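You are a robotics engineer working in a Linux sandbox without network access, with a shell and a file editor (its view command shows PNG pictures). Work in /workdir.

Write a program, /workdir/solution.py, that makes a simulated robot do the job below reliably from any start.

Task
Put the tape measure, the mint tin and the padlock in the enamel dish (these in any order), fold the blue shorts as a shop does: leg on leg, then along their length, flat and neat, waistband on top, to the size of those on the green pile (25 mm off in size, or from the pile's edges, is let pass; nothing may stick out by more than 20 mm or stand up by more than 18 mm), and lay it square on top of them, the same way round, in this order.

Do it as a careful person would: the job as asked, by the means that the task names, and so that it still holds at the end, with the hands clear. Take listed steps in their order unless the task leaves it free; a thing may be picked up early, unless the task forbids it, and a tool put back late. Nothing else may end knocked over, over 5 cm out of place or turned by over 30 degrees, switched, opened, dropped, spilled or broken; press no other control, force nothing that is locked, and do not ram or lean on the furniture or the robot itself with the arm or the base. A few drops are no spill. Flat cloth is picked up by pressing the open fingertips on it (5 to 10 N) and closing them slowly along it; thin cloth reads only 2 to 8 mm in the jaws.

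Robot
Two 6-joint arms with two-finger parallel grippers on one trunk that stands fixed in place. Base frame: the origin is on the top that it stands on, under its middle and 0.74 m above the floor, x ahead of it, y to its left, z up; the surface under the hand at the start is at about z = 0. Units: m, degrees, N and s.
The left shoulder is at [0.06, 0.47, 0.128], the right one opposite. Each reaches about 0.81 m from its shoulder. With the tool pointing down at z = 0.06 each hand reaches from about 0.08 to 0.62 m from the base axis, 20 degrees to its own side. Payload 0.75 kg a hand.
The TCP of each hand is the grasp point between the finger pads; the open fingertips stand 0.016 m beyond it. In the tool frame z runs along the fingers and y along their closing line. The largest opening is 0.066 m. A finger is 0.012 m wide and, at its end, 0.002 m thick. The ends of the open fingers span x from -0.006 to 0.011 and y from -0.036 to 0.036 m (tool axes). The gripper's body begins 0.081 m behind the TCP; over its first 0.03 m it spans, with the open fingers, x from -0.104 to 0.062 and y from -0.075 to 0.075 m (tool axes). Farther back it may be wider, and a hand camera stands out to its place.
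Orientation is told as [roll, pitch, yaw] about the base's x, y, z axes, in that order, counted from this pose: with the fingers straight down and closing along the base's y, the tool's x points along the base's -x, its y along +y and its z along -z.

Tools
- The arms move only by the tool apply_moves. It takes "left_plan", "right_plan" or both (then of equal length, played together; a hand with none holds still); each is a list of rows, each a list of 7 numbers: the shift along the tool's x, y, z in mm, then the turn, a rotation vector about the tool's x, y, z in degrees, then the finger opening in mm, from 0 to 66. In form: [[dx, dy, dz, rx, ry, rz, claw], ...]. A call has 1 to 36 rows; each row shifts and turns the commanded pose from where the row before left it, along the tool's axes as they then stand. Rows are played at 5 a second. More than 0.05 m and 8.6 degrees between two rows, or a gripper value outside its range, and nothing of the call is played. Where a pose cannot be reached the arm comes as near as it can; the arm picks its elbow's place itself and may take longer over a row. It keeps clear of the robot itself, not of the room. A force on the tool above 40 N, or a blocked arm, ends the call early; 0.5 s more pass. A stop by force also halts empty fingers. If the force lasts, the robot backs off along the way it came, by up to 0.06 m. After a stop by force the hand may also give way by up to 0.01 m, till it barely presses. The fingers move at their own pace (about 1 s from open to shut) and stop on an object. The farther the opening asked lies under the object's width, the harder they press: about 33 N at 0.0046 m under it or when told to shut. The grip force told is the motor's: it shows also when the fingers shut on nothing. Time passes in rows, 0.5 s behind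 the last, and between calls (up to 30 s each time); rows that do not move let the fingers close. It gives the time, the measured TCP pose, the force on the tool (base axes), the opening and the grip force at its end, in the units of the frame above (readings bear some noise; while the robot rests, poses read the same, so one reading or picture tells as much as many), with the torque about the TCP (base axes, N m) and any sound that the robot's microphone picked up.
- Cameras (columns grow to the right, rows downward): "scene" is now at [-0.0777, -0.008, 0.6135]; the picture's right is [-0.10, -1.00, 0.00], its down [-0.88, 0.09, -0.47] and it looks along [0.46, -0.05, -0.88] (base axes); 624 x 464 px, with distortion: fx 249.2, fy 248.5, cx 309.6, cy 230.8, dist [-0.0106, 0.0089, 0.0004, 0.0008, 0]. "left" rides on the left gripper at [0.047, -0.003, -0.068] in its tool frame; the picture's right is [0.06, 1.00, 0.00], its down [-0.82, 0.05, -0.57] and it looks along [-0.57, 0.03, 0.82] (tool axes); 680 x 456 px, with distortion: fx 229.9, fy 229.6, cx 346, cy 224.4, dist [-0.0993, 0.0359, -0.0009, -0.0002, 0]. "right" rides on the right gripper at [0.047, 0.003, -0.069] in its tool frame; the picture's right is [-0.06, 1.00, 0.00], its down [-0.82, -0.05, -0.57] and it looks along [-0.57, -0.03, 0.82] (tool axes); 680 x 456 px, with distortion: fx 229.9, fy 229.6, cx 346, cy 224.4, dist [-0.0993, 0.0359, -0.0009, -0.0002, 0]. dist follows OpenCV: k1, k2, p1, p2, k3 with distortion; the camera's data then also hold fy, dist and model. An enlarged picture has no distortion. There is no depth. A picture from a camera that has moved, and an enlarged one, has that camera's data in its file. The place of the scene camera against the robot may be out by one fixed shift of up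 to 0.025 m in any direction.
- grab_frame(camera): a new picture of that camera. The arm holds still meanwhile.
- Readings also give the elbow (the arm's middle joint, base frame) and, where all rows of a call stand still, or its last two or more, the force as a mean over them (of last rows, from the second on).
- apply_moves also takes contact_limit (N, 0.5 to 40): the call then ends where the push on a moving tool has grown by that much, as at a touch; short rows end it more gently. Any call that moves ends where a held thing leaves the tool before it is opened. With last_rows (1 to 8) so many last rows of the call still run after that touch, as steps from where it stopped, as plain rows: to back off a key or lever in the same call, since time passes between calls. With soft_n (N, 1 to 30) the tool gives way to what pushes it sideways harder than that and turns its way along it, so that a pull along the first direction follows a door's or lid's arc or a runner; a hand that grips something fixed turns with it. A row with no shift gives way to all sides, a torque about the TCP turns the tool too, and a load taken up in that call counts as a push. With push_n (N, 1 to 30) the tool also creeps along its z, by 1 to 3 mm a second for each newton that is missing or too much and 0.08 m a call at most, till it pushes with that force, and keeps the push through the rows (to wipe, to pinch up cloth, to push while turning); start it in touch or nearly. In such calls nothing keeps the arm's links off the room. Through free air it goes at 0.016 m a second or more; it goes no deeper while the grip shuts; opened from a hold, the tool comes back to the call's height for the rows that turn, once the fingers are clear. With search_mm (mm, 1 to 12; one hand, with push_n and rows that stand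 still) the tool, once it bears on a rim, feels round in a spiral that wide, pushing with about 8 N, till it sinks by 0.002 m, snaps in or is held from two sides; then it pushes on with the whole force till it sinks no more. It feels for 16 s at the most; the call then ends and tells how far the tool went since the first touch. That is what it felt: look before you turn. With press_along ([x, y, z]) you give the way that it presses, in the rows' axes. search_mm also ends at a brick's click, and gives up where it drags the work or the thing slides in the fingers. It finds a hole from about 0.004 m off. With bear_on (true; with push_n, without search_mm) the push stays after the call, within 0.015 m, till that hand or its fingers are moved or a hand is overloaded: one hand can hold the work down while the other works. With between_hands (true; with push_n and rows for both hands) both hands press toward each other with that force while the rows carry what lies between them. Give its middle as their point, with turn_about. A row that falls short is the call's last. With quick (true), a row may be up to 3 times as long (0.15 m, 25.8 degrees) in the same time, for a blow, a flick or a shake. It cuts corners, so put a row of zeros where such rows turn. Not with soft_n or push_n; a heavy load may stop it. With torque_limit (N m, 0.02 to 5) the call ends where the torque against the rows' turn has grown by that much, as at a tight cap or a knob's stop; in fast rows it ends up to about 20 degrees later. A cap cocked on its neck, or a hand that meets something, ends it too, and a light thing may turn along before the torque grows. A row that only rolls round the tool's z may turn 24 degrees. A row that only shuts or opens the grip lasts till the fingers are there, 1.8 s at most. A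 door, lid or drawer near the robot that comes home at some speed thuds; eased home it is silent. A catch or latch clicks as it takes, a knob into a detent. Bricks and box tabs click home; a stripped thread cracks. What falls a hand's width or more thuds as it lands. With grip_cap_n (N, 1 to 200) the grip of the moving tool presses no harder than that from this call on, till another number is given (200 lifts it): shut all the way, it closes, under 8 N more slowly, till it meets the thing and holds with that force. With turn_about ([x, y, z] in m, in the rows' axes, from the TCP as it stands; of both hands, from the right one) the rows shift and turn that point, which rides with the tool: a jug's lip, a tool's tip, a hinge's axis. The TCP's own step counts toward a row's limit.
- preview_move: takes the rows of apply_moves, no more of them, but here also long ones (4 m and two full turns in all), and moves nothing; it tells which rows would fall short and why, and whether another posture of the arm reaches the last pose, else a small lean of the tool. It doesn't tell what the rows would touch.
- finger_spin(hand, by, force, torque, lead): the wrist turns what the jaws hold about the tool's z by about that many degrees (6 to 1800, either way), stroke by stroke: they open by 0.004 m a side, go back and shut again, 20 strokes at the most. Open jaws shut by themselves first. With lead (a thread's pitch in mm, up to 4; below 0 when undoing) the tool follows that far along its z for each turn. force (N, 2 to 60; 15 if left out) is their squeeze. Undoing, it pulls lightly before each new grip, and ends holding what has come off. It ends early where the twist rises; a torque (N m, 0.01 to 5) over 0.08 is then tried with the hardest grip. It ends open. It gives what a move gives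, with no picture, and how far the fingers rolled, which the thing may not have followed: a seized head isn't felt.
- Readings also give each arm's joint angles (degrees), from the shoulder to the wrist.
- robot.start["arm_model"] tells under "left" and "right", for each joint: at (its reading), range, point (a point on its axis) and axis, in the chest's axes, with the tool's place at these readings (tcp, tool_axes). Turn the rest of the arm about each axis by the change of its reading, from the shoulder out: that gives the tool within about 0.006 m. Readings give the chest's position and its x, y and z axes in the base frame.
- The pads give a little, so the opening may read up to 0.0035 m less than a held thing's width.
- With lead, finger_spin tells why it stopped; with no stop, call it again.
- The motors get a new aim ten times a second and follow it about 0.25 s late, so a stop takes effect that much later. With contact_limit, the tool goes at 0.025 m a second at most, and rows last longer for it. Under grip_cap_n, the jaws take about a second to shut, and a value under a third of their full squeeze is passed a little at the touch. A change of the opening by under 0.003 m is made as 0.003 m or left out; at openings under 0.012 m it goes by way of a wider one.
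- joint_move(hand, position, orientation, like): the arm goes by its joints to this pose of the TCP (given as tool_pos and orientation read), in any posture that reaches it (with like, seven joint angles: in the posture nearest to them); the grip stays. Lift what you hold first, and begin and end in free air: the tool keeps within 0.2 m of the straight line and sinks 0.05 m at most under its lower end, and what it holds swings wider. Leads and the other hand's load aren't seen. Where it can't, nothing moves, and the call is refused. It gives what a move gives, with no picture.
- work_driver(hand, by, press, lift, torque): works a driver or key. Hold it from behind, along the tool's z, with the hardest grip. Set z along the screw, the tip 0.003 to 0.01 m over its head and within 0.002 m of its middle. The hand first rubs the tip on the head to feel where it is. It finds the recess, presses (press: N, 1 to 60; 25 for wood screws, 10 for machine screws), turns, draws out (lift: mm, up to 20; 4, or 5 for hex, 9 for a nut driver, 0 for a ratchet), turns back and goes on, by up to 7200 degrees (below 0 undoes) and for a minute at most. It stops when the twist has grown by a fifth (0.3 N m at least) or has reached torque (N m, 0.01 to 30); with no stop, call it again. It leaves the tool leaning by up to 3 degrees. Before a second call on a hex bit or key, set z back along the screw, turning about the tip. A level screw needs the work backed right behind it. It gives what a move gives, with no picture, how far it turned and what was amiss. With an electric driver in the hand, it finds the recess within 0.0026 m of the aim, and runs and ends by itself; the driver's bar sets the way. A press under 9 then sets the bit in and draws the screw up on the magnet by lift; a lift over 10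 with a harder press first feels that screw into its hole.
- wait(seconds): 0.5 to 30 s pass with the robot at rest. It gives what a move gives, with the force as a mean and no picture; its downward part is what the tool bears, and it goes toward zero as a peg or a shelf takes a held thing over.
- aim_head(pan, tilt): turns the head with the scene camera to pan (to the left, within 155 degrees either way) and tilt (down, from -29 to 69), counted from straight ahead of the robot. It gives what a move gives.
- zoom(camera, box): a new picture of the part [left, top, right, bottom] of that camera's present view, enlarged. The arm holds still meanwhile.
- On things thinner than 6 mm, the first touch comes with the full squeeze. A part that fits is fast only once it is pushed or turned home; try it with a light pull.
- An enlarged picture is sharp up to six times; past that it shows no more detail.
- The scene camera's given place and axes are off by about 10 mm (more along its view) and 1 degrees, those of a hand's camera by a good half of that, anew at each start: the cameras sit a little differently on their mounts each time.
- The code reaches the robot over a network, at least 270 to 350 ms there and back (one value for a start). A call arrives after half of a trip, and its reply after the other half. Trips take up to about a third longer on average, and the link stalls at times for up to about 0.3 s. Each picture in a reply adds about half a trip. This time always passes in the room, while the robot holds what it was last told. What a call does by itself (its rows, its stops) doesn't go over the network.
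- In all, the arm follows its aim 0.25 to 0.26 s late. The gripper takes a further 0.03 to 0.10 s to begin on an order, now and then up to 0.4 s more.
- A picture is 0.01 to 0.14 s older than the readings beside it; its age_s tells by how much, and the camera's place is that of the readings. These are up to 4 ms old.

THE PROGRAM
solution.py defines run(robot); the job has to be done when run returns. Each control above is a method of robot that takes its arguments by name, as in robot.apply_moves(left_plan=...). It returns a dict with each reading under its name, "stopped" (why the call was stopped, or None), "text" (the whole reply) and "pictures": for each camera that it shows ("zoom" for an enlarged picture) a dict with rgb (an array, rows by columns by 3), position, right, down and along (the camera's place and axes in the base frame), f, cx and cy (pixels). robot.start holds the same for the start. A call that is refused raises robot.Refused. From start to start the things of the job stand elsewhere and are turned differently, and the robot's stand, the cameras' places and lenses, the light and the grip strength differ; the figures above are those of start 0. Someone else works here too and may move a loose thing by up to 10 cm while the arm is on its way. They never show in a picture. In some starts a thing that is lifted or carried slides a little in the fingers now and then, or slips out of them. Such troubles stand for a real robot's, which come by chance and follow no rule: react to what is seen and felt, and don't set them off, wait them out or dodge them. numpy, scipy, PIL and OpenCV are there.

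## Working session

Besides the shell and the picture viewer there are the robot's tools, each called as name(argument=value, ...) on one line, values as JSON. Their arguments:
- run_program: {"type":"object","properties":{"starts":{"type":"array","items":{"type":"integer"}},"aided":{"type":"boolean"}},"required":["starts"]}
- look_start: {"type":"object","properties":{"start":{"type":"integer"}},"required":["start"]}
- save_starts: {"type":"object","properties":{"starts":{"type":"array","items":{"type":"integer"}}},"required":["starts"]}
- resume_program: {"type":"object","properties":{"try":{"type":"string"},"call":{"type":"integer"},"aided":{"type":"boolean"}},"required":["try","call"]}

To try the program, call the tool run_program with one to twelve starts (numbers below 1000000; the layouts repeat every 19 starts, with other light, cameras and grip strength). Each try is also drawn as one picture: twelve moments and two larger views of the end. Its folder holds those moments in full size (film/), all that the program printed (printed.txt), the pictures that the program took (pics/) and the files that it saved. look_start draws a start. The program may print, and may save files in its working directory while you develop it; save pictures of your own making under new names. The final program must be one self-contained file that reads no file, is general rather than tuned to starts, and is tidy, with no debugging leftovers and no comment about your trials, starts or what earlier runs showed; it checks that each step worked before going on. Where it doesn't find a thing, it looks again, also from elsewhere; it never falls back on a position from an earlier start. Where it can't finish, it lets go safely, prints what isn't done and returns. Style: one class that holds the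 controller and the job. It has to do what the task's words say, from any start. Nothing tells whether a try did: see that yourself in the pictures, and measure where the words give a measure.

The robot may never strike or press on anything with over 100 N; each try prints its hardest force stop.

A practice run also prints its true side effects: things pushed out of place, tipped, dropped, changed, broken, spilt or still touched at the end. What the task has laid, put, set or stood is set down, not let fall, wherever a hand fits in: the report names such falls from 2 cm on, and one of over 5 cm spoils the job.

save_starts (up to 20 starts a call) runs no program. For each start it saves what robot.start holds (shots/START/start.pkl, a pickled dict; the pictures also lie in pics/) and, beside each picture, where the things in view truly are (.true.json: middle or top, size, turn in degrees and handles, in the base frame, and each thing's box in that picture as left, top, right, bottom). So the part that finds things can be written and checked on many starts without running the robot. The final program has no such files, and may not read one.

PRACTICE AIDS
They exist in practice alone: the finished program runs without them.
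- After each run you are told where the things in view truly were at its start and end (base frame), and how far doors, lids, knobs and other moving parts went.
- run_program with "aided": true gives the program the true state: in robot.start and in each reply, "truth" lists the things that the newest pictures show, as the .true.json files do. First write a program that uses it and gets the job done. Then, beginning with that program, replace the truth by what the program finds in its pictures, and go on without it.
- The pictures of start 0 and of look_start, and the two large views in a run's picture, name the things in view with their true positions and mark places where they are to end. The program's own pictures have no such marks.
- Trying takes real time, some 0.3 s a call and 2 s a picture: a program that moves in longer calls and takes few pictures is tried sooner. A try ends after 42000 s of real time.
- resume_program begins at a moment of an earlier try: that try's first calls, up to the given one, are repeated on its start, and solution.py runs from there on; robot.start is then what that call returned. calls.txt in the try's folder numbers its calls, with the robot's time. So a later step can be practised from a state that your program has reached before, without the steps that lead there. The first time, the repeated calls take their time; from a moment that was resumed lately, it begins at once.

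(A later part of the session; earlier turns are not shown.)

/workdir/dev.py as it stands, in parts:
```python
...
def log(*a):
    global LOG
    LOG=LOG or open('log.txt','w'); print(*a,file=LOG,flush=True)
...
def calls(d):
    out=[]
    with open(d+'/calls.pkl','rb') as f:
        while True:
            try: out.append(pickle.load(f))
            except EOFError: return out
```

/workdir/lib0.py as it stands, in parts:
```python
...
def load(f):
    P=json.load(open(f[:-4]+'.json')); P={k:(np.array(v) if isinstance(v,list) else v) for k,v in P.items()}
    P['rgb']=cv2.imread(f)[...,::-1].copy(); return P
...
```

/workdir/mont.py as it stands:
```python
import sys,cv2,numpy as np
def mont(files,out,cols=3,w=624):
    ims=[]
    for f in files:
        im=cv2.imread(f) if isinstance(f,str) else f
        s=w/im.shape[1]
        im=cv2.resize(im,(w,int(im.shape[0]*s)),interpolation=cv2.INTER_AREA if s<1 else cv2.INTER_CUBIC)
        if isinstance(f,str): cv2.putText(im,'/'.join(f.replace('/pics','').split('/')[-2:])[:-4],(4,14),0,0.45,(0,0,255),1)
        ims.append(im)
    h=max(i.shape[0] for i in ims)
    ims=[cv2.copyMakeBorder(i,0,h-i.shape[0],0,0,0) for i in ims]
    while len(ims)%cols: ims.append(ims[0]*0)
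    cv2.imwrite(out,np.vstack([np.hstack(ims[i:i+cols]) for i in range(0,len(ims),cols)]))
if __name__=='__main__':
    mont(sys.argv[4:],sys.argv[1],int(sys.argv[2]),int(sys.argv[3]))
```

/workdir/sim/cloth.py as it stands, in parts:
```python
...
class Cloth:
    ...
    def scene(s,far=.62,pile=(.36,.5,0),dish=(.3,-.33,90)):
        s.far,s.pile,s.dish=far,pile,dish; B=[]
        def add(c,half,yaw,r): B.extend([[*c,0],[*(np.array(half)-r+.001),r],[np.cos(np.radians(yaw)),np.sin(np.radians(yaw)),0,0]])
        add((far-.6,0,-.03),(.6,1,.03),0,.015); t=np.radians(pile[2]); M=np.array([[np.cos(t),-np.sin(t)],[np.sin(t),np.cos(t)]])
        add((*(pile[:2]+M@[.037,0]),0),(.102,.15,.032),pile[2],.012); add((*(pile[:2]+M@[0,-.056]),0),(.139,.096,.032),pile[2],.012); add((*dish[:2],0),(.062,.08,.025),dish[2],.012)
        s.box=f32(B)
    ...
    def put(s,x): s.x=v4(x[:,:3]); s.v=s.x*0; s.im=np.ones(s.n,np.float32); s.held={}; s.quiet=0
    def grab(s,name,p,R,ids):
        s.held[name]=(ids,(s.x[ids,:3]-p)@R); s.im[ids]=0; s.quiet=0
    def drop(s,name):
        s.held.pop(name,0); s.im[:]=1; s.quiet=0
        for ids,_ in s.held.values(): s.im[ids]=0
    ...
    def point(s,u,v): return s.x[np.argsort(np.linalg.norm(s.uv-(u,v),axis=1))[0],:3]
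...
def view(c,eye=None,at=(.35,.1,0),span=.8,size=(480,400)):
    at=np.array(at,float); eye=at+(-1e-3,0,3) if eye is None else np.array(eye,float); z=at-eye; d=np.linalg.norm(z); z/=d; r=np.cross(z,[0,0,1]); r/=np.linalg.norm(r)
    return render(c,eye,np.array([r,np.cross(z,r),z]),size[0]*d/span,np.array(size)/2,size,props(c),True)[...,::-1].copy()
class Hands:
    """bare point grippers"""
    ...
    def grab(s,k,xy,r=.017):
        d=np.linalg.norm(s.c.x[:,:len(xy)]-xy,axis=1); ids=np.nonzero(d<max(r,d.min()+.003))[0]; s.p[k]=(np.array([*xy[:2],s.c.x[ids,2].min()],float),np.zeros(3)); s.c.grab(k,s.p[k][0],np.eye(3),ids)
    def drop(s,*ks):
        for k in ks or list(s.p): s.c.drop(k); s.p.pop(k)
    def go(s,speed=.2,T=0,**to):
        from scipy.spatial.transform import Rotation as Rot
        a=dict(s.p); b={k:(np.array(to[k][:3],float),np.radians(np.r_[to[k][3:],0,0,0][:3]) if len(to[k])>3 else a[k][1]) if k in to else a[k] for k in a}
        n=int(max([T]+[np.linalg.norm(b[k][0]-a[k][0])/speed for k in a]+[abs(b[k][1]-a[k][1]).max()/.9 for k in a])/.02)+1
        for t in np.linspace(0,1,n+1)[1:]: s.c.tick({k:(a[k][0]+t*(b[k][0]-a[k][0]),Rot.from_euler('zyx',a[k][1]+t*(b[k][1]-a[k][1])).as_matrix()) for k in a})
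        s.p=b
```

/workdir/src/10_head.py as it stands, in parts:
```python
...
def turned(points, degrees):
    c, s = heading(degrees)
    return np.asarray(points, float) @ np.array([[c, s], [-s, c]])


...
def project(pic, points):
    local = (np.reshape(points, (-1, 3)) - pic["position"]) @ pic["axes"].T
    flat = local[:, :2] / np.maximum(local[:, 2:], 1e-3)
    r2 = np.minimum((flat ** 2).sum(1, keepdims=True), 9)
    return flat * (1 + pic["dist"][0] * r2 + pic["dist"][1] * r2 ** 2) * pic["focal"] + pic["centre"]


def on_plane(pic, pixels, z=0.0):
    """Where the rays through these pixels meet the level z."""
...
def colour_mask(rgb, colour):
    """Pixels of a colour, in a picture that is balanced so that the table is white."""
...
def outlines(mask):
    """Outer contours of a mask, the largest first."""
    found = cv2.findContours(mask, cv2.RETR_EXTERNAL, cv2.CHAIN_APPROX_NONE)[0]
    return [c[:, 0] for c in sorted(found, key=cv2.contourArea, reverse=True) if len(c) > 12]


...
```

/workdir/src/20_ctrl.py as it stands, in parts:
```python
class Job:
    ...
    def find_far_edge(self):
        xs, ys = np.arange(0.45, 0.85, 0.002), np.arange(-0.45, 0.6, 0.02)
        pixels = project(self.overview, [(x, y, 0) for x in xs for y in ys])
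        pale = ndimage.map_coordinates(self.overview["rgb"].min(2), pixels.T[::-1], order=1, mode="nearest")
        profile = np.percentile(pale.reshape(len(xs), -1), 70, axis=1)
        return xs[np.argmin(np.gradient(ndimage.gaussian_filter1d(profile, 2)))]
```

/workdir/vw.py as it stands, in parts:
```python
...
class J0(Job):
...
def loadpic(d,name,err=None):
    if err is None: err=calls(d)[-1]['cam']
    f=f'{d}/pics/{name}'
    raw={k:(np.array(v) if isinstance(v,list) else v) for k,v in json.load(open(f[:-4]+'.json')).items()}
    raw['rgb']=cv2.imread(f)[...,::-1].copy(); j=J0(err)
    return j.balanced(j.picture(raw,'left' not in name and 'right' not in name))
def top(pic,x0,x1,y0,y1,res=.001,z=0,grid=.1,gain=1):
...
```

View /workdir/v/a.png

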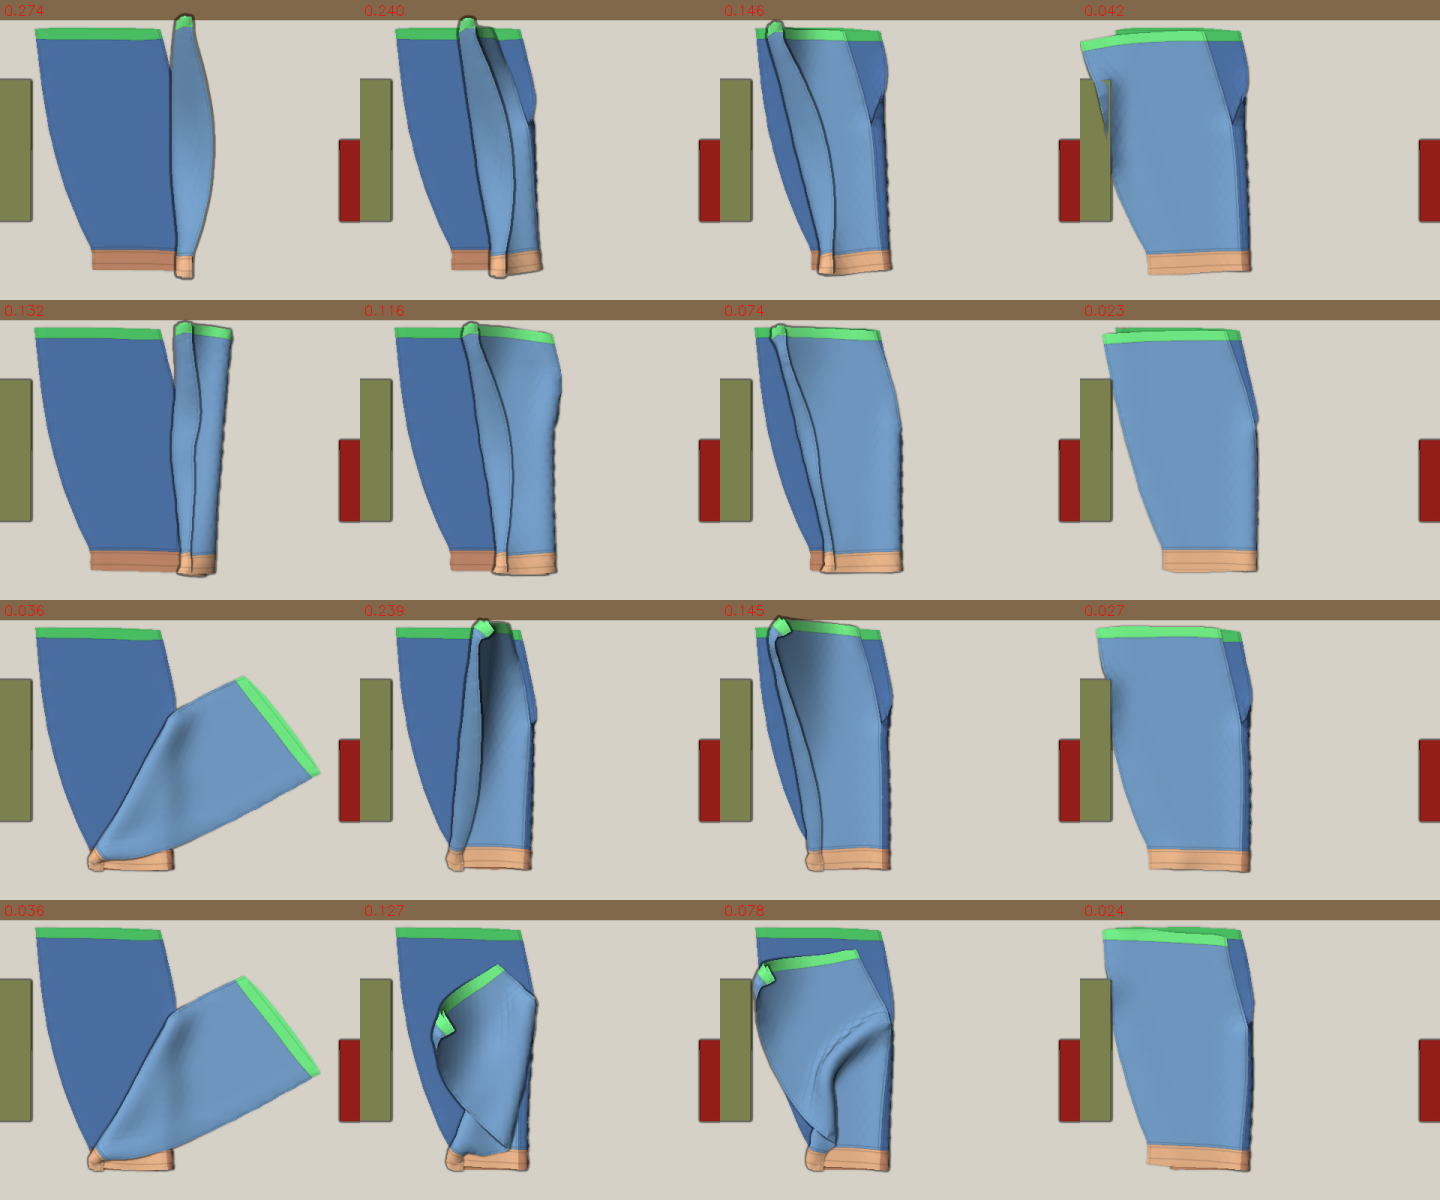

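```bash
cd /workdir/sim && cat > t4.py <<'E'
import sys,time; sys.path.insert(0,'/workdir')
from cloth import *; from mont import mont
from multiprocessing import Pool
def run(k):
    c=Cloth(); H=Hands(c); ims=[]; c.scene(pile=(.36,.55,0)); c.put(np.load('s3_1.npy')); H.go(T=.5)
    S=lambda y=.17:(ims.append(view(c,at=(.34,y,0),span=.55)),cv2.putText(ims[-1],'%.3f'%c.x[:,2].max(),(5,20),0,.6,(0,0,255)))
    F=lambda y:ims.append(view(c,(-.1,y-.4,.5),(.28,y,.17),.55))
    def ends(x): m=abs(c.x[:,0]-x)<.012; return c.x[m,1].max()-.012,c.x[m,1].min()+.012
    if k<2:
        a,b=ends(.4); H.grab('a',(.4,a)); H.grab('b',(.4,b))
        for x,z in[(.36,.14),(.26,.24),(.14,.275),(.2,.26),(.3,.17),(.39,.015)]: H.go(a=(x,a,z),b=(x,b,z))
    else:
        a,b=ends(.585); H.grab('a',(.585,a)); H.grab('b',(.585,b))
        for x,z in[(.54,.07),(.4,.11),(.28,.07),(.23,.015)]: H.go(a=(x,a,z),b=(x,b,z))
    H.drop(); H.go(T=1); S(); np.save(f's4_{k}.npy',c.x); xf=c.x[:,0].max()-.015; a,b=ends(xf)
    if k%2==0:
        y=b+.12; H.grab('a',(xf,y)); H.go(a=(.33,y,.17)); H.go(a=(.23,y,.34)); yy=.55-.02; H.go(a=(.22,yy,.33,180*(k>1))); H.go(T=1); F(yy)
        H.go(a=(.25,yy,.295)); H.go(a=(.36,yy,.2)); F(yy); H.go(a=(.485,yy,.04))
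    else:
        H.grab('a',(xf,b)); H.go(a=(.33,b+.05,.2)); H.go(a=(.23,b+.15,.43)); sg=1 if k<2 else -1; H.go(a=(.22,.55+.1*sg,.42,180*(k>1))); H.go(T=1); F(.55)
        H.go(a=(.35,.55-.01*sg,.24)); F(.55); H.go(a=(.485,.55-.14*sg,.04))
    H.drop(); H.go(T=1); S(.55)
    return ims
mont(sum(Pool(2).map(run,range(4)),[]),'/workdir/v/a.png',4,360)
E
time python3 t4.py
```

```text
real	0m47.925s
user	1m31.669s
sys	0m0.320s
```

View /workdir/v/a.png

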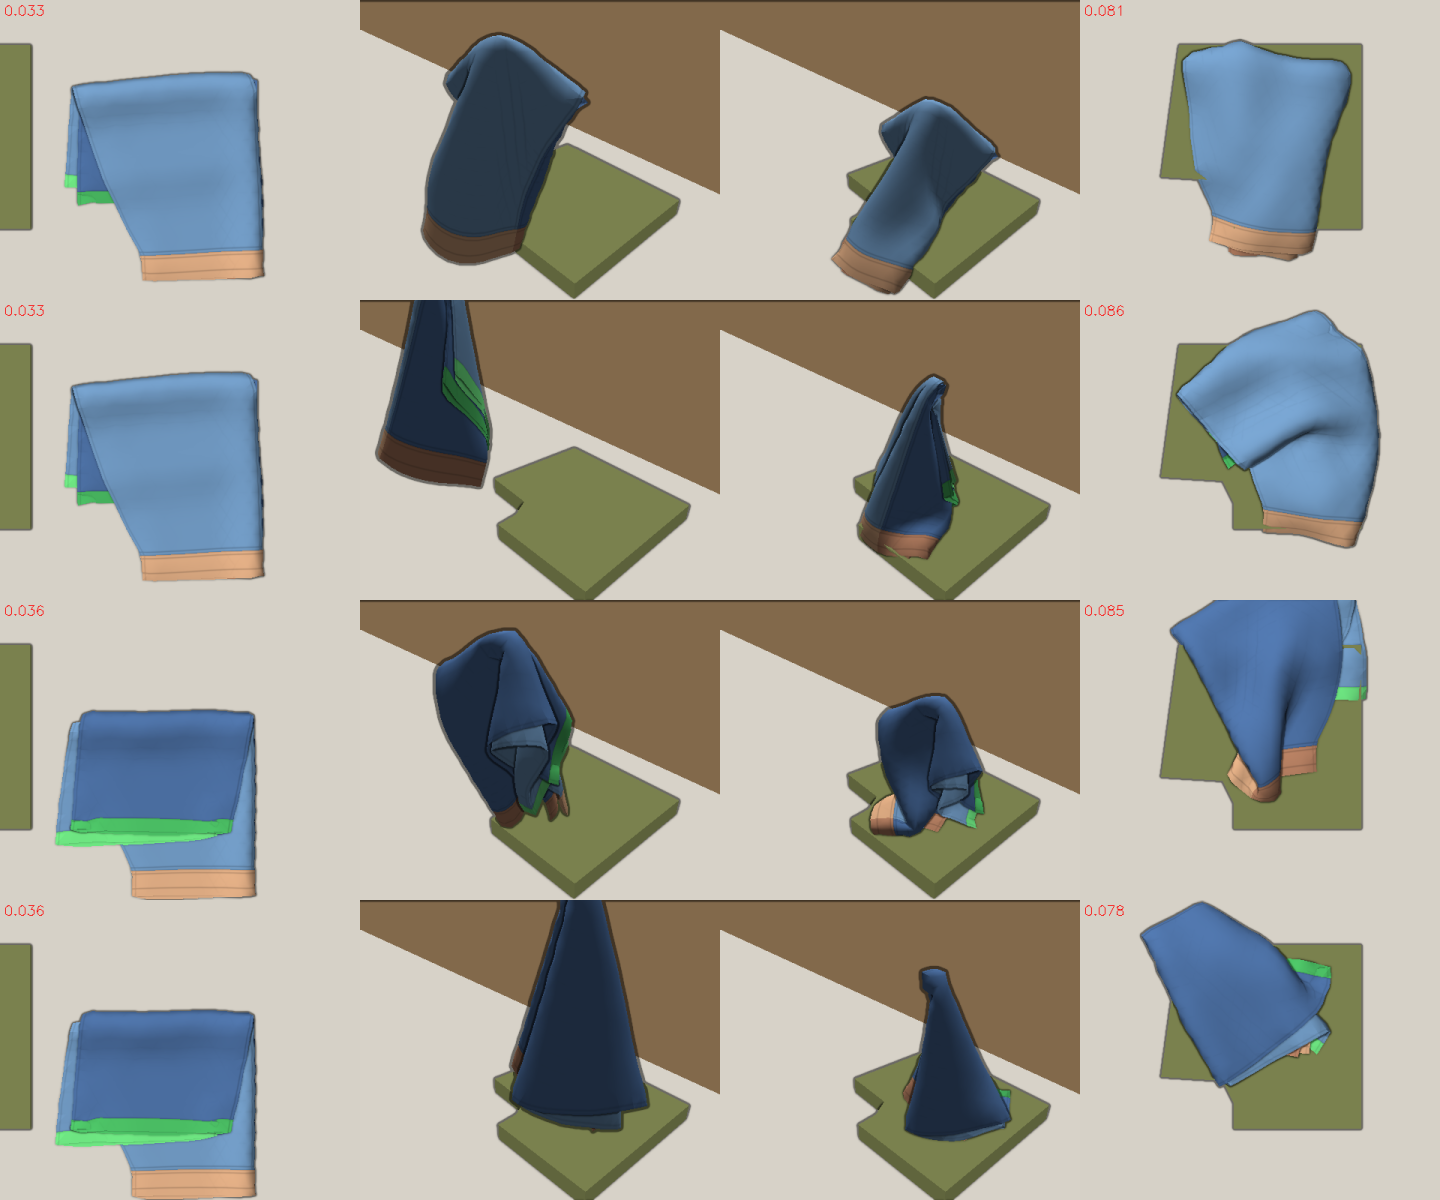

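```bash
cd /workdir
python3 - <<'E'
from vw import *
import pickle
L={}
for s in range(19):
    T=sum([json.load(open(f))['things'] for f in glob.glob(f'shots/{s}/pics/*.true.json')],[])
    for f in glob.glob(f'runs/005_start{s}/cal.pkl'): T+=list(pickle.load(open(f,'rb'))['truth'].values())
    far=None
    for d in glob.glob(f'runs/00[67]_start{s}'):
        C=calls(d)
        for c in C[:30]: T+=c['reply'].get('truth',[])
        c=[c for c in C if c['name']=='grab_frame'][1]; j=J0(c['cam']); j.overview=loadpic(d,c['pic']); far=round(j.find_far_edge(),3)
    g=([t for t in T if 'green' in t['name'] and t['centre'][2]>.016]+[None])[0]; e=[t for t in T if 'enamel' in t['name']][0]; b=[t for t in T if 'blue' in t['name']][0]
    L[s]=dict(pile=g and (*g['centre'][:2],g['yaw']-90),dish=(*e['centre'][:2],e['yaw']),heap=b['centre'][:2],far=far); print(s,L[s])
json.dump(L,open('layouts.json','w'))
E
cd sim; cat > t5.py <<'E'
import sys,time; sys.path.insert(0,'/workdir')
from cloth import *; from mont import mont
from multiprocessing import Pool
def run(k):
    c=Cloth(); H=Hands(c); ims=[]; c.scene(pile=(.36,.6,0))
    S=lambda y=.5:(ims.append(view(c,at=(.32,y,0),span=.65)),cv2.putText(ims[-1],'%.3f'%c.x[:,2].max(),(5,20),0,.6,(0,0,255)))
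    def ends(x): m=abs(c.x[:,0]-x)<.012; return c.x[m,1].max()-.012,c.x[m,1].min()+.012
    if k==0:
        c.put(np.load('s4_0.npy')-(.09,-.03,0,0)); xf=c.x[:,0].max()-.025; a,b=ends(xf); H.grab('a',(xf,a)); H.go(a=(.3,.4,.09)); S(); H.go(a=(.36,.55,.1)); S(); H.go(a=(.43,.645,.08)); S(); H.go(a=(.485,.712,.04))
    else:
        c.put(np.load('s3_1.npy')); a,b=ends(.4); H.grab('a',(.4,a)); H.grab('b',(.4,b)); w=a-b
        for x,z in[(.36,.14),(.26,.26)]: H.go(a=(x,a,z),b=(x,b,z))
        for x,y,z in[(.17,.3,.33),(.21,.29,.295),(.33,.26,.19),(.45,.21,.04)]: H.go(a=(x+w*.2,y+w*.98,z),b=(x,y,z))
        H.drop('b'); H.go(T=.5); S()
        if k==1:
            H.go(.1,a=(.47,.6,.05)); S(); H.go(.1,a=(.47,.68,.05)); S(); H.go(.1,a=(.485,.712,.04))
        else:
            H.drop(); H.go(T=.5); p=c.point(-.23,.165)[:2] if k==2 else c.point(.28,.4)[:2]; H.grab('a',p); q=(.385,.68) if k==2 else (.385,.725)
            H.go(.1,a=(*(p+q)/2,.045)); S(); H.go(.1,a=(*q,.045,12)); S()
    H.drop(); H.go(T=1); S()
    return ims
mont(sum(Pool(2).map(run,range(4)),[]),'/workdir/v/a.png',4,360)
E
time python3 t5.py
```

```text
0 {'pile': (0.416, 0.495, 17.0), 'dish': (0.31, -0.36, 90.0), 'heap': [0.348, 0.095], 'far': None}
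1 {'pile': (0.35, 0.453, 18.0), 'dish': (0.327, -0.295, -171.0), 'heap': [0.358, 0.049], 'far': 0.604}
2 {'pile': (0.366, 0.449, 11.0), 'dish': (0.26, -0.31, 90.0), 'heap': [0.354, 0.136], 'far': 0.602}
3 {'pile': (0.343, 0.541, 12.0), 'dish': (0.26, -0.31, 90.0), 'heap': [0.367, 0.13], 'far': None}
4 {'pile': (0.396, 0.553, -13.0), 'dish': (0.31, -0.31, 90.0), 'heap': [0.412, 0.06], 'far': 0.652}
5 {'pile': (0.335, 0.604, 8.0), 'dish': (0.26, -0.31, 90.0), 'heap': [0.337, 0.089], 'far': None}
6 {'pile': (0.372, 0.485, 7.0), 'dish': (0.31, -0.36, 90.0), 'heap': [0.378, 0.015], 'far': None}
7 {'pile': (0.347, 0.385, 7.0), 'dish': (0.38, -0.334, -29.0), 'heap': [0.337, 0.067], 'far': 0.654}
8 {'pile': None, 'dish': (0.26, -0.31, 90.0), 'heap': [0.299, 0.111], 'far': None}
9 {'pile': (0.361, 0.594, -2.0), 'dish': (0.361, -0.381, 11.0), 'heap': [0.312, 0.116], 'far': 0.608}
10 {'pile': (0.362, 0.445, -20.0), 'dish': (0.392, -0.389, 81.0), 'heap': [0.404, 0.053], 'far': 0.656}
11 {'pile': (0.355, 0.506, 3.0), 'dish': (0.31, -0.36, 90.0), 'heap': [0.385, 0.028], 'far': 0.658}
12 {'pile': (0.34, 0.474, 20.0), 'dish': (0.334, -0.347, -180.0), 'heap': [0.279, 0.11], 'far': None}
13 {'pile': (0.335, 0.487, 18.0), 'dish': (0.26, -0.36, 90.0), 'heap': [0.337, 0.065], 'far': 0.6}
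14 {'pile': (0.36, 0.544, 2.0), 'dish': (0.26, -0.31, 90.0), 'heap': [0.225, 0.079], 'far': 0.606}
15 {'pile': (0.334, 0.439, 12.0), 'dish': (0.31, -0.31, 90.0), 'heap': [0.324, 0.136], 'far': 0.652}
16 {'pile': (0.344, 0.532, -3.0), 'dish': (0.26, -0.31, 90.0), 'heap': [0.282, 0.111], 'far': 0.602}
17 {'pile': (0.331, 0.466, 11.0), 'dish': (0.31, -0.36, 90.0), 'heap': [0.386, 0.064], 'far': None}
18 {'pile': (0.328, 0.453, 13.0), 'dish': (0.31, -0.36, 90.0), 'heap': [0.289, 0.009], 'far': 0.656}
real	0m41.597s
user	1m10.386s
sys	0m0.408s
```

View /workdir/v/a.png

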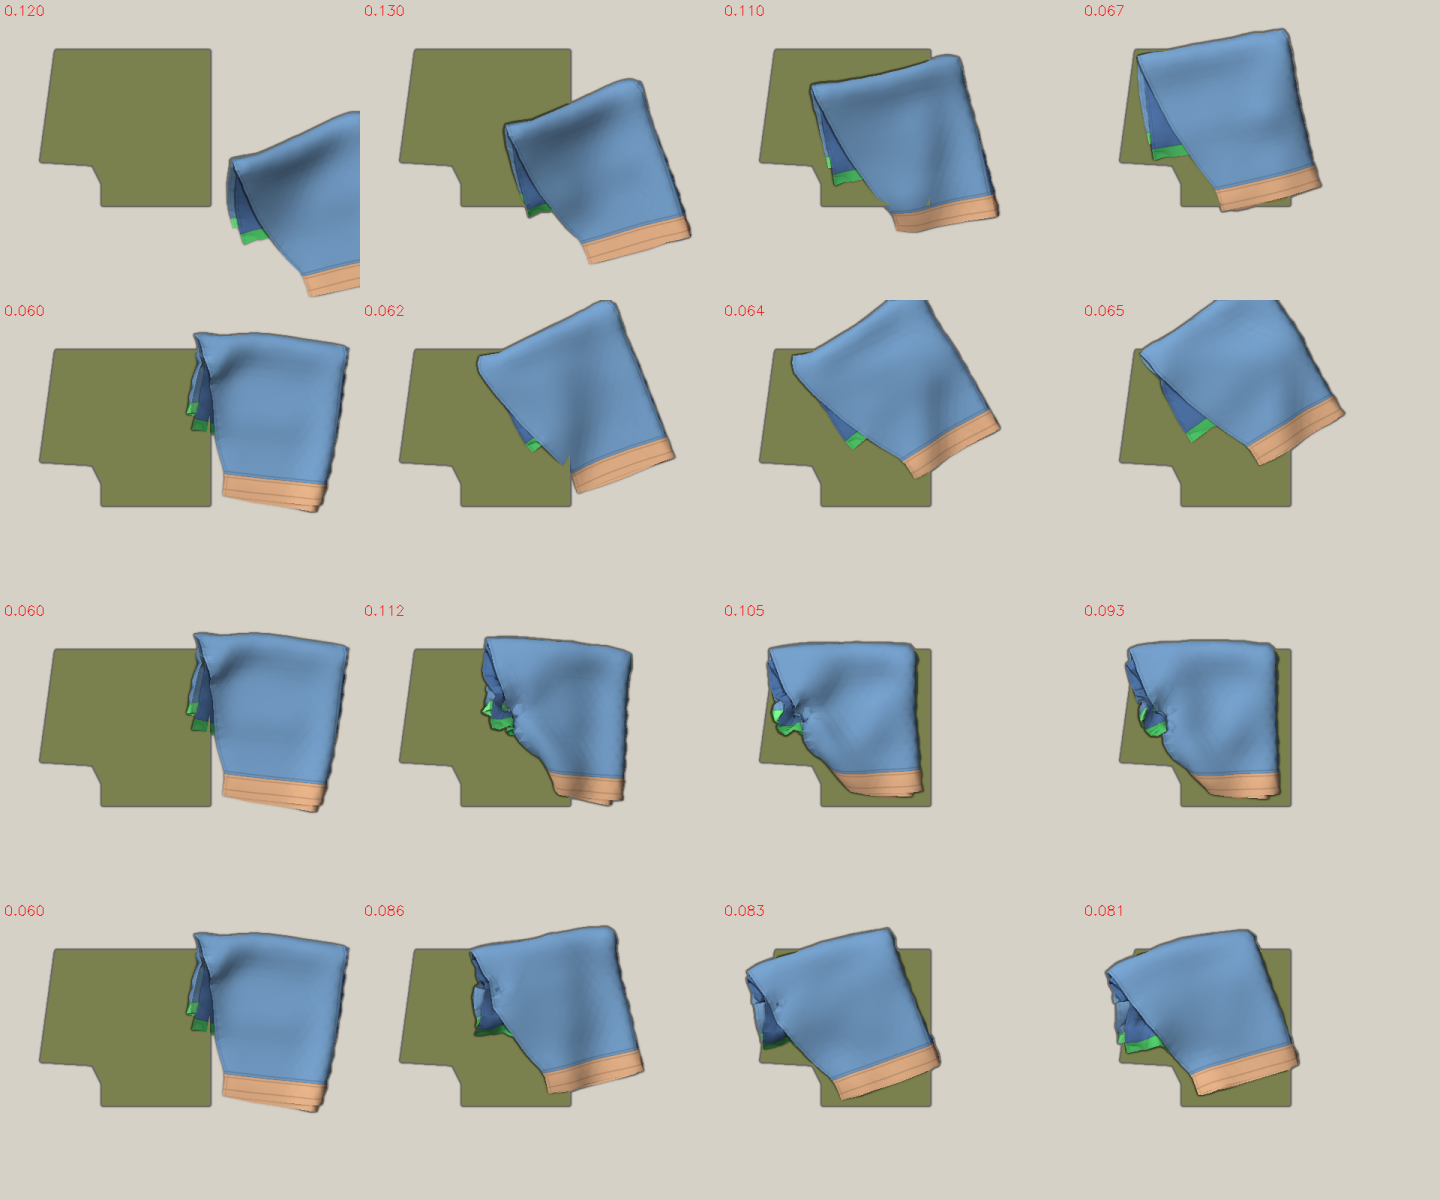

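```bash
cd /workdir
python3 - <<'E'
from vw import *
from mont import mont
fs=[]
for s in [1,2,4,7,9,10,11,13,14,15,16,18]:
    d=f'runs/007_start{s}'
    z=[l.split()[2] for l in open(d+'/log.txt') if ' run ' in l and 'zoom' in l]
    fs+=[f'{d}/pics/{z[0]}',f'{d}/pics/{z[-1]}']
mont(fs,'v/a.png',6,330)
E
```

```text
(no output)
```

View /workdir/v/a.png

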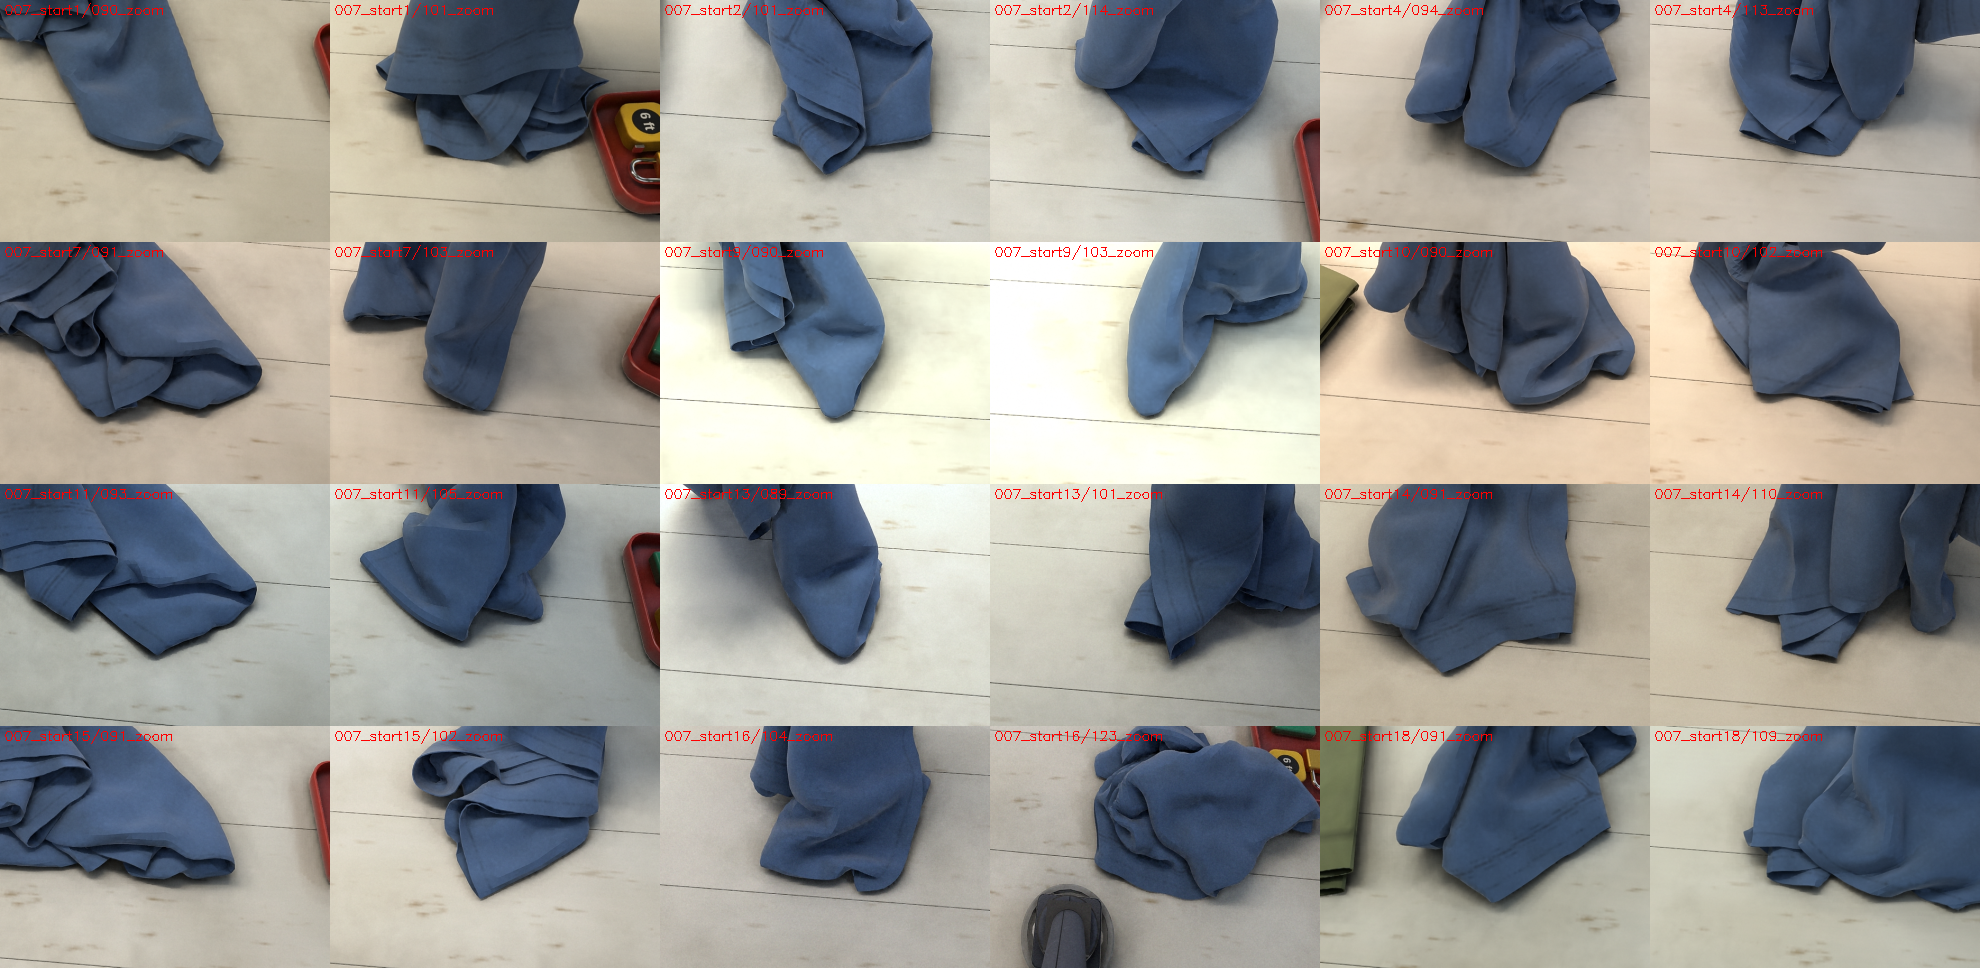

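```bash
cd /workdir
python3 - <<'E'
from vw import *
from mont import mont
ims=[]
for s,p in [(18,'091'),(14,'091'),(15,'102'),(10,'102'),(4,'094'),(11,'105')]:
    d=f'runs/007_start{s}'; pic=loadpic(d,p+'_zoom.png'); c=on_plane(pic,pic['centre']*0+np.array(pic['rgb'].shape[1::-1])/2)[0]
    im=top(pic,c[0]-.1,c[0]+.1,c[1]-.13,c[1]+.13,.0004,.006,0).astype(np.float32).mean(2); g=np.log(im+5)
    hp=cv2.GaussianBlur(g,(0,0),1.2)-cv2.GaussianBlur(g,(0,0),10)
    ims.append(cv2.cvtColor(np.clip(150+hp*900,0,255).astype(np.uint8),8))
mont(ims,'v/a.png',3,650)
E
```

```text
(no output)
```

View /workdir/v/a.png

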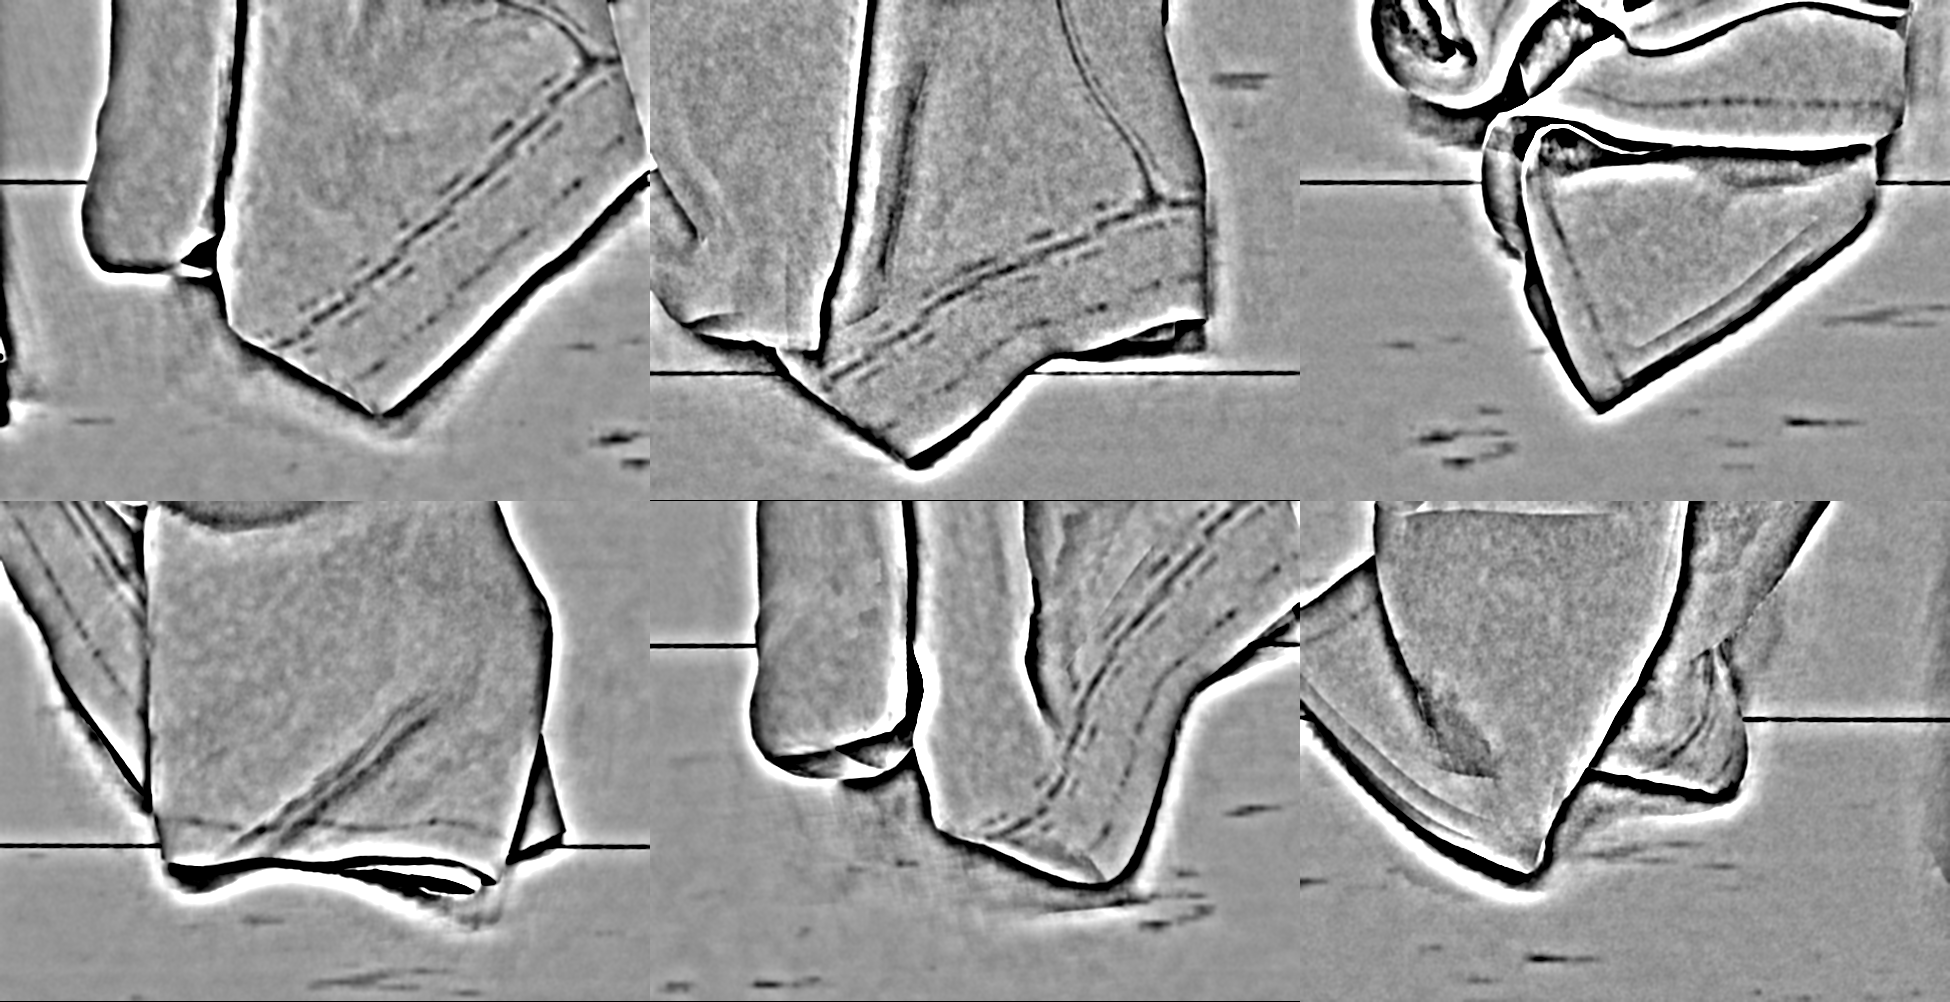

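```bash
cd /workdir && cat > t_band.py <<'E'
from vw import *
from mont import mont
STEP=.004
def resampled(outline, step=STEP):
    closed = np.vstack([outline, outline[:1]])
    run = np.r_[0, np.cumsum(np.linalg.norm(np.diff(closed, axis=0), axis=1))]
    points = np.c_[[np.interp(np.arange(0, run[-1], step), run, c) for c in closed.T]].T
    return points if cv2.contourArea(np.float32(points), True) > 0 else points[::-1]
def inward(points, span):
    chord = np.roll(points, -span, 0) - np.roll(points, span, 0)
    return turned(chord / np.linalg.norm(chord, axis=1)[:, None], 90)
def stitching(pic, edge):
    shade = np.log(cv2.GaussianBlur(pic["raw"]["rgb"].astype(np.float32).mean(2), (0, 0), 0.7) + 5)
    depths, spread = np.arange(0, 0.070, 0.001), np.arange(-0.021, 0.022, 0.0015)
    best = np.zeros(len(edge))
    for turn in (-14,-7, 0, 7,14):
        deep = turned(inward(edge, 5), turn)
        grid = edge[:, None, None] + depths[:, None, None] * deep[:, None, None] + spread[:, None] * turned(deep, 90)[:, None, None]
        pixels = project(pic, np.insert(grid, 2, 0.005, axis=3))
        strip = ndimage.map_coordinates(shade, pixels.T[::-1], order=1, mode="nearest").reshape(grid.shape[:3])
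        strip = ndimage.uniform_filter1d(strip, 5, axis=2)
        before, after = np.roll(strip, 3, 1), np.roll(strip, -3, 1)
        groove = np.clip(np.minimum(before, after) - strip, -0.01, 0.04)
        groove[abs(before - after) > 0.12] = -0.01
        line = ndimage.maximum_filter1d(groove, 3, axis=1).mean(2)
        line -= np.median(line[:, 8:64], axis=1)[:, None]
        second = ndimage.maximum_filter1d(line, 13, axis=1)
        best = np.maximum(best, np.minimum(line[:, 9:26], second[:, 39:56]).max(1))
    return best
if __name__=='__main__':
    ims=[]
    for s in [1,2,4,7,9,10,11,13,14,15,16,18]:
        d=f'runs/007_start{s}'; pic=loadpic(d,calls(d)[-1]['pic'])
        e=resampled(ndimage.gaussian_filter1d(on_plane(pic,outlines(colour_mask(pic['rgb'],'blue'))[0],.005),1.5,axis=0,mode='wrap'))
        t=time.time(); sc=stitching(pic,e); print(s,round(sc.max(),3),round(np.median(sc),4),round(time.time()-t,2),end='; ')
        im=top(pic,.1,.66,-.38,.42,z=.005,gain=1.3,grid=0)
        for p,v in zip(e,sc):
            if v>.005: cv2.circle(im,(int((.42-p[1])*1000),int((.66-p[0])*1000)),4,(0,0,255) if v>.012 else (0,200,255) if v>.008 else (0,255,0),-1)
        ims.append(im)
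    mont(ims,'v/a.png',4,480)
E
python3 t_band.py
```

```text
1 0.039 0.0051 0.94; 2 0.041 0.0059 0.76; 4 0.042 0.0069 0.64; 7 0.026 0.0058 0.66; 9 0.032 0.0053 0.66; 10 0.027 0.006 0.52; 11 0.035 0.0059 0.76; 13 0.032 0.0057 0.73; 14 0.045 0.0093 0.71; 15 0.028 0.0058 0.79; 16 0.029 0.008 0.46; 18 0.033 0.0058 0.69; 
```

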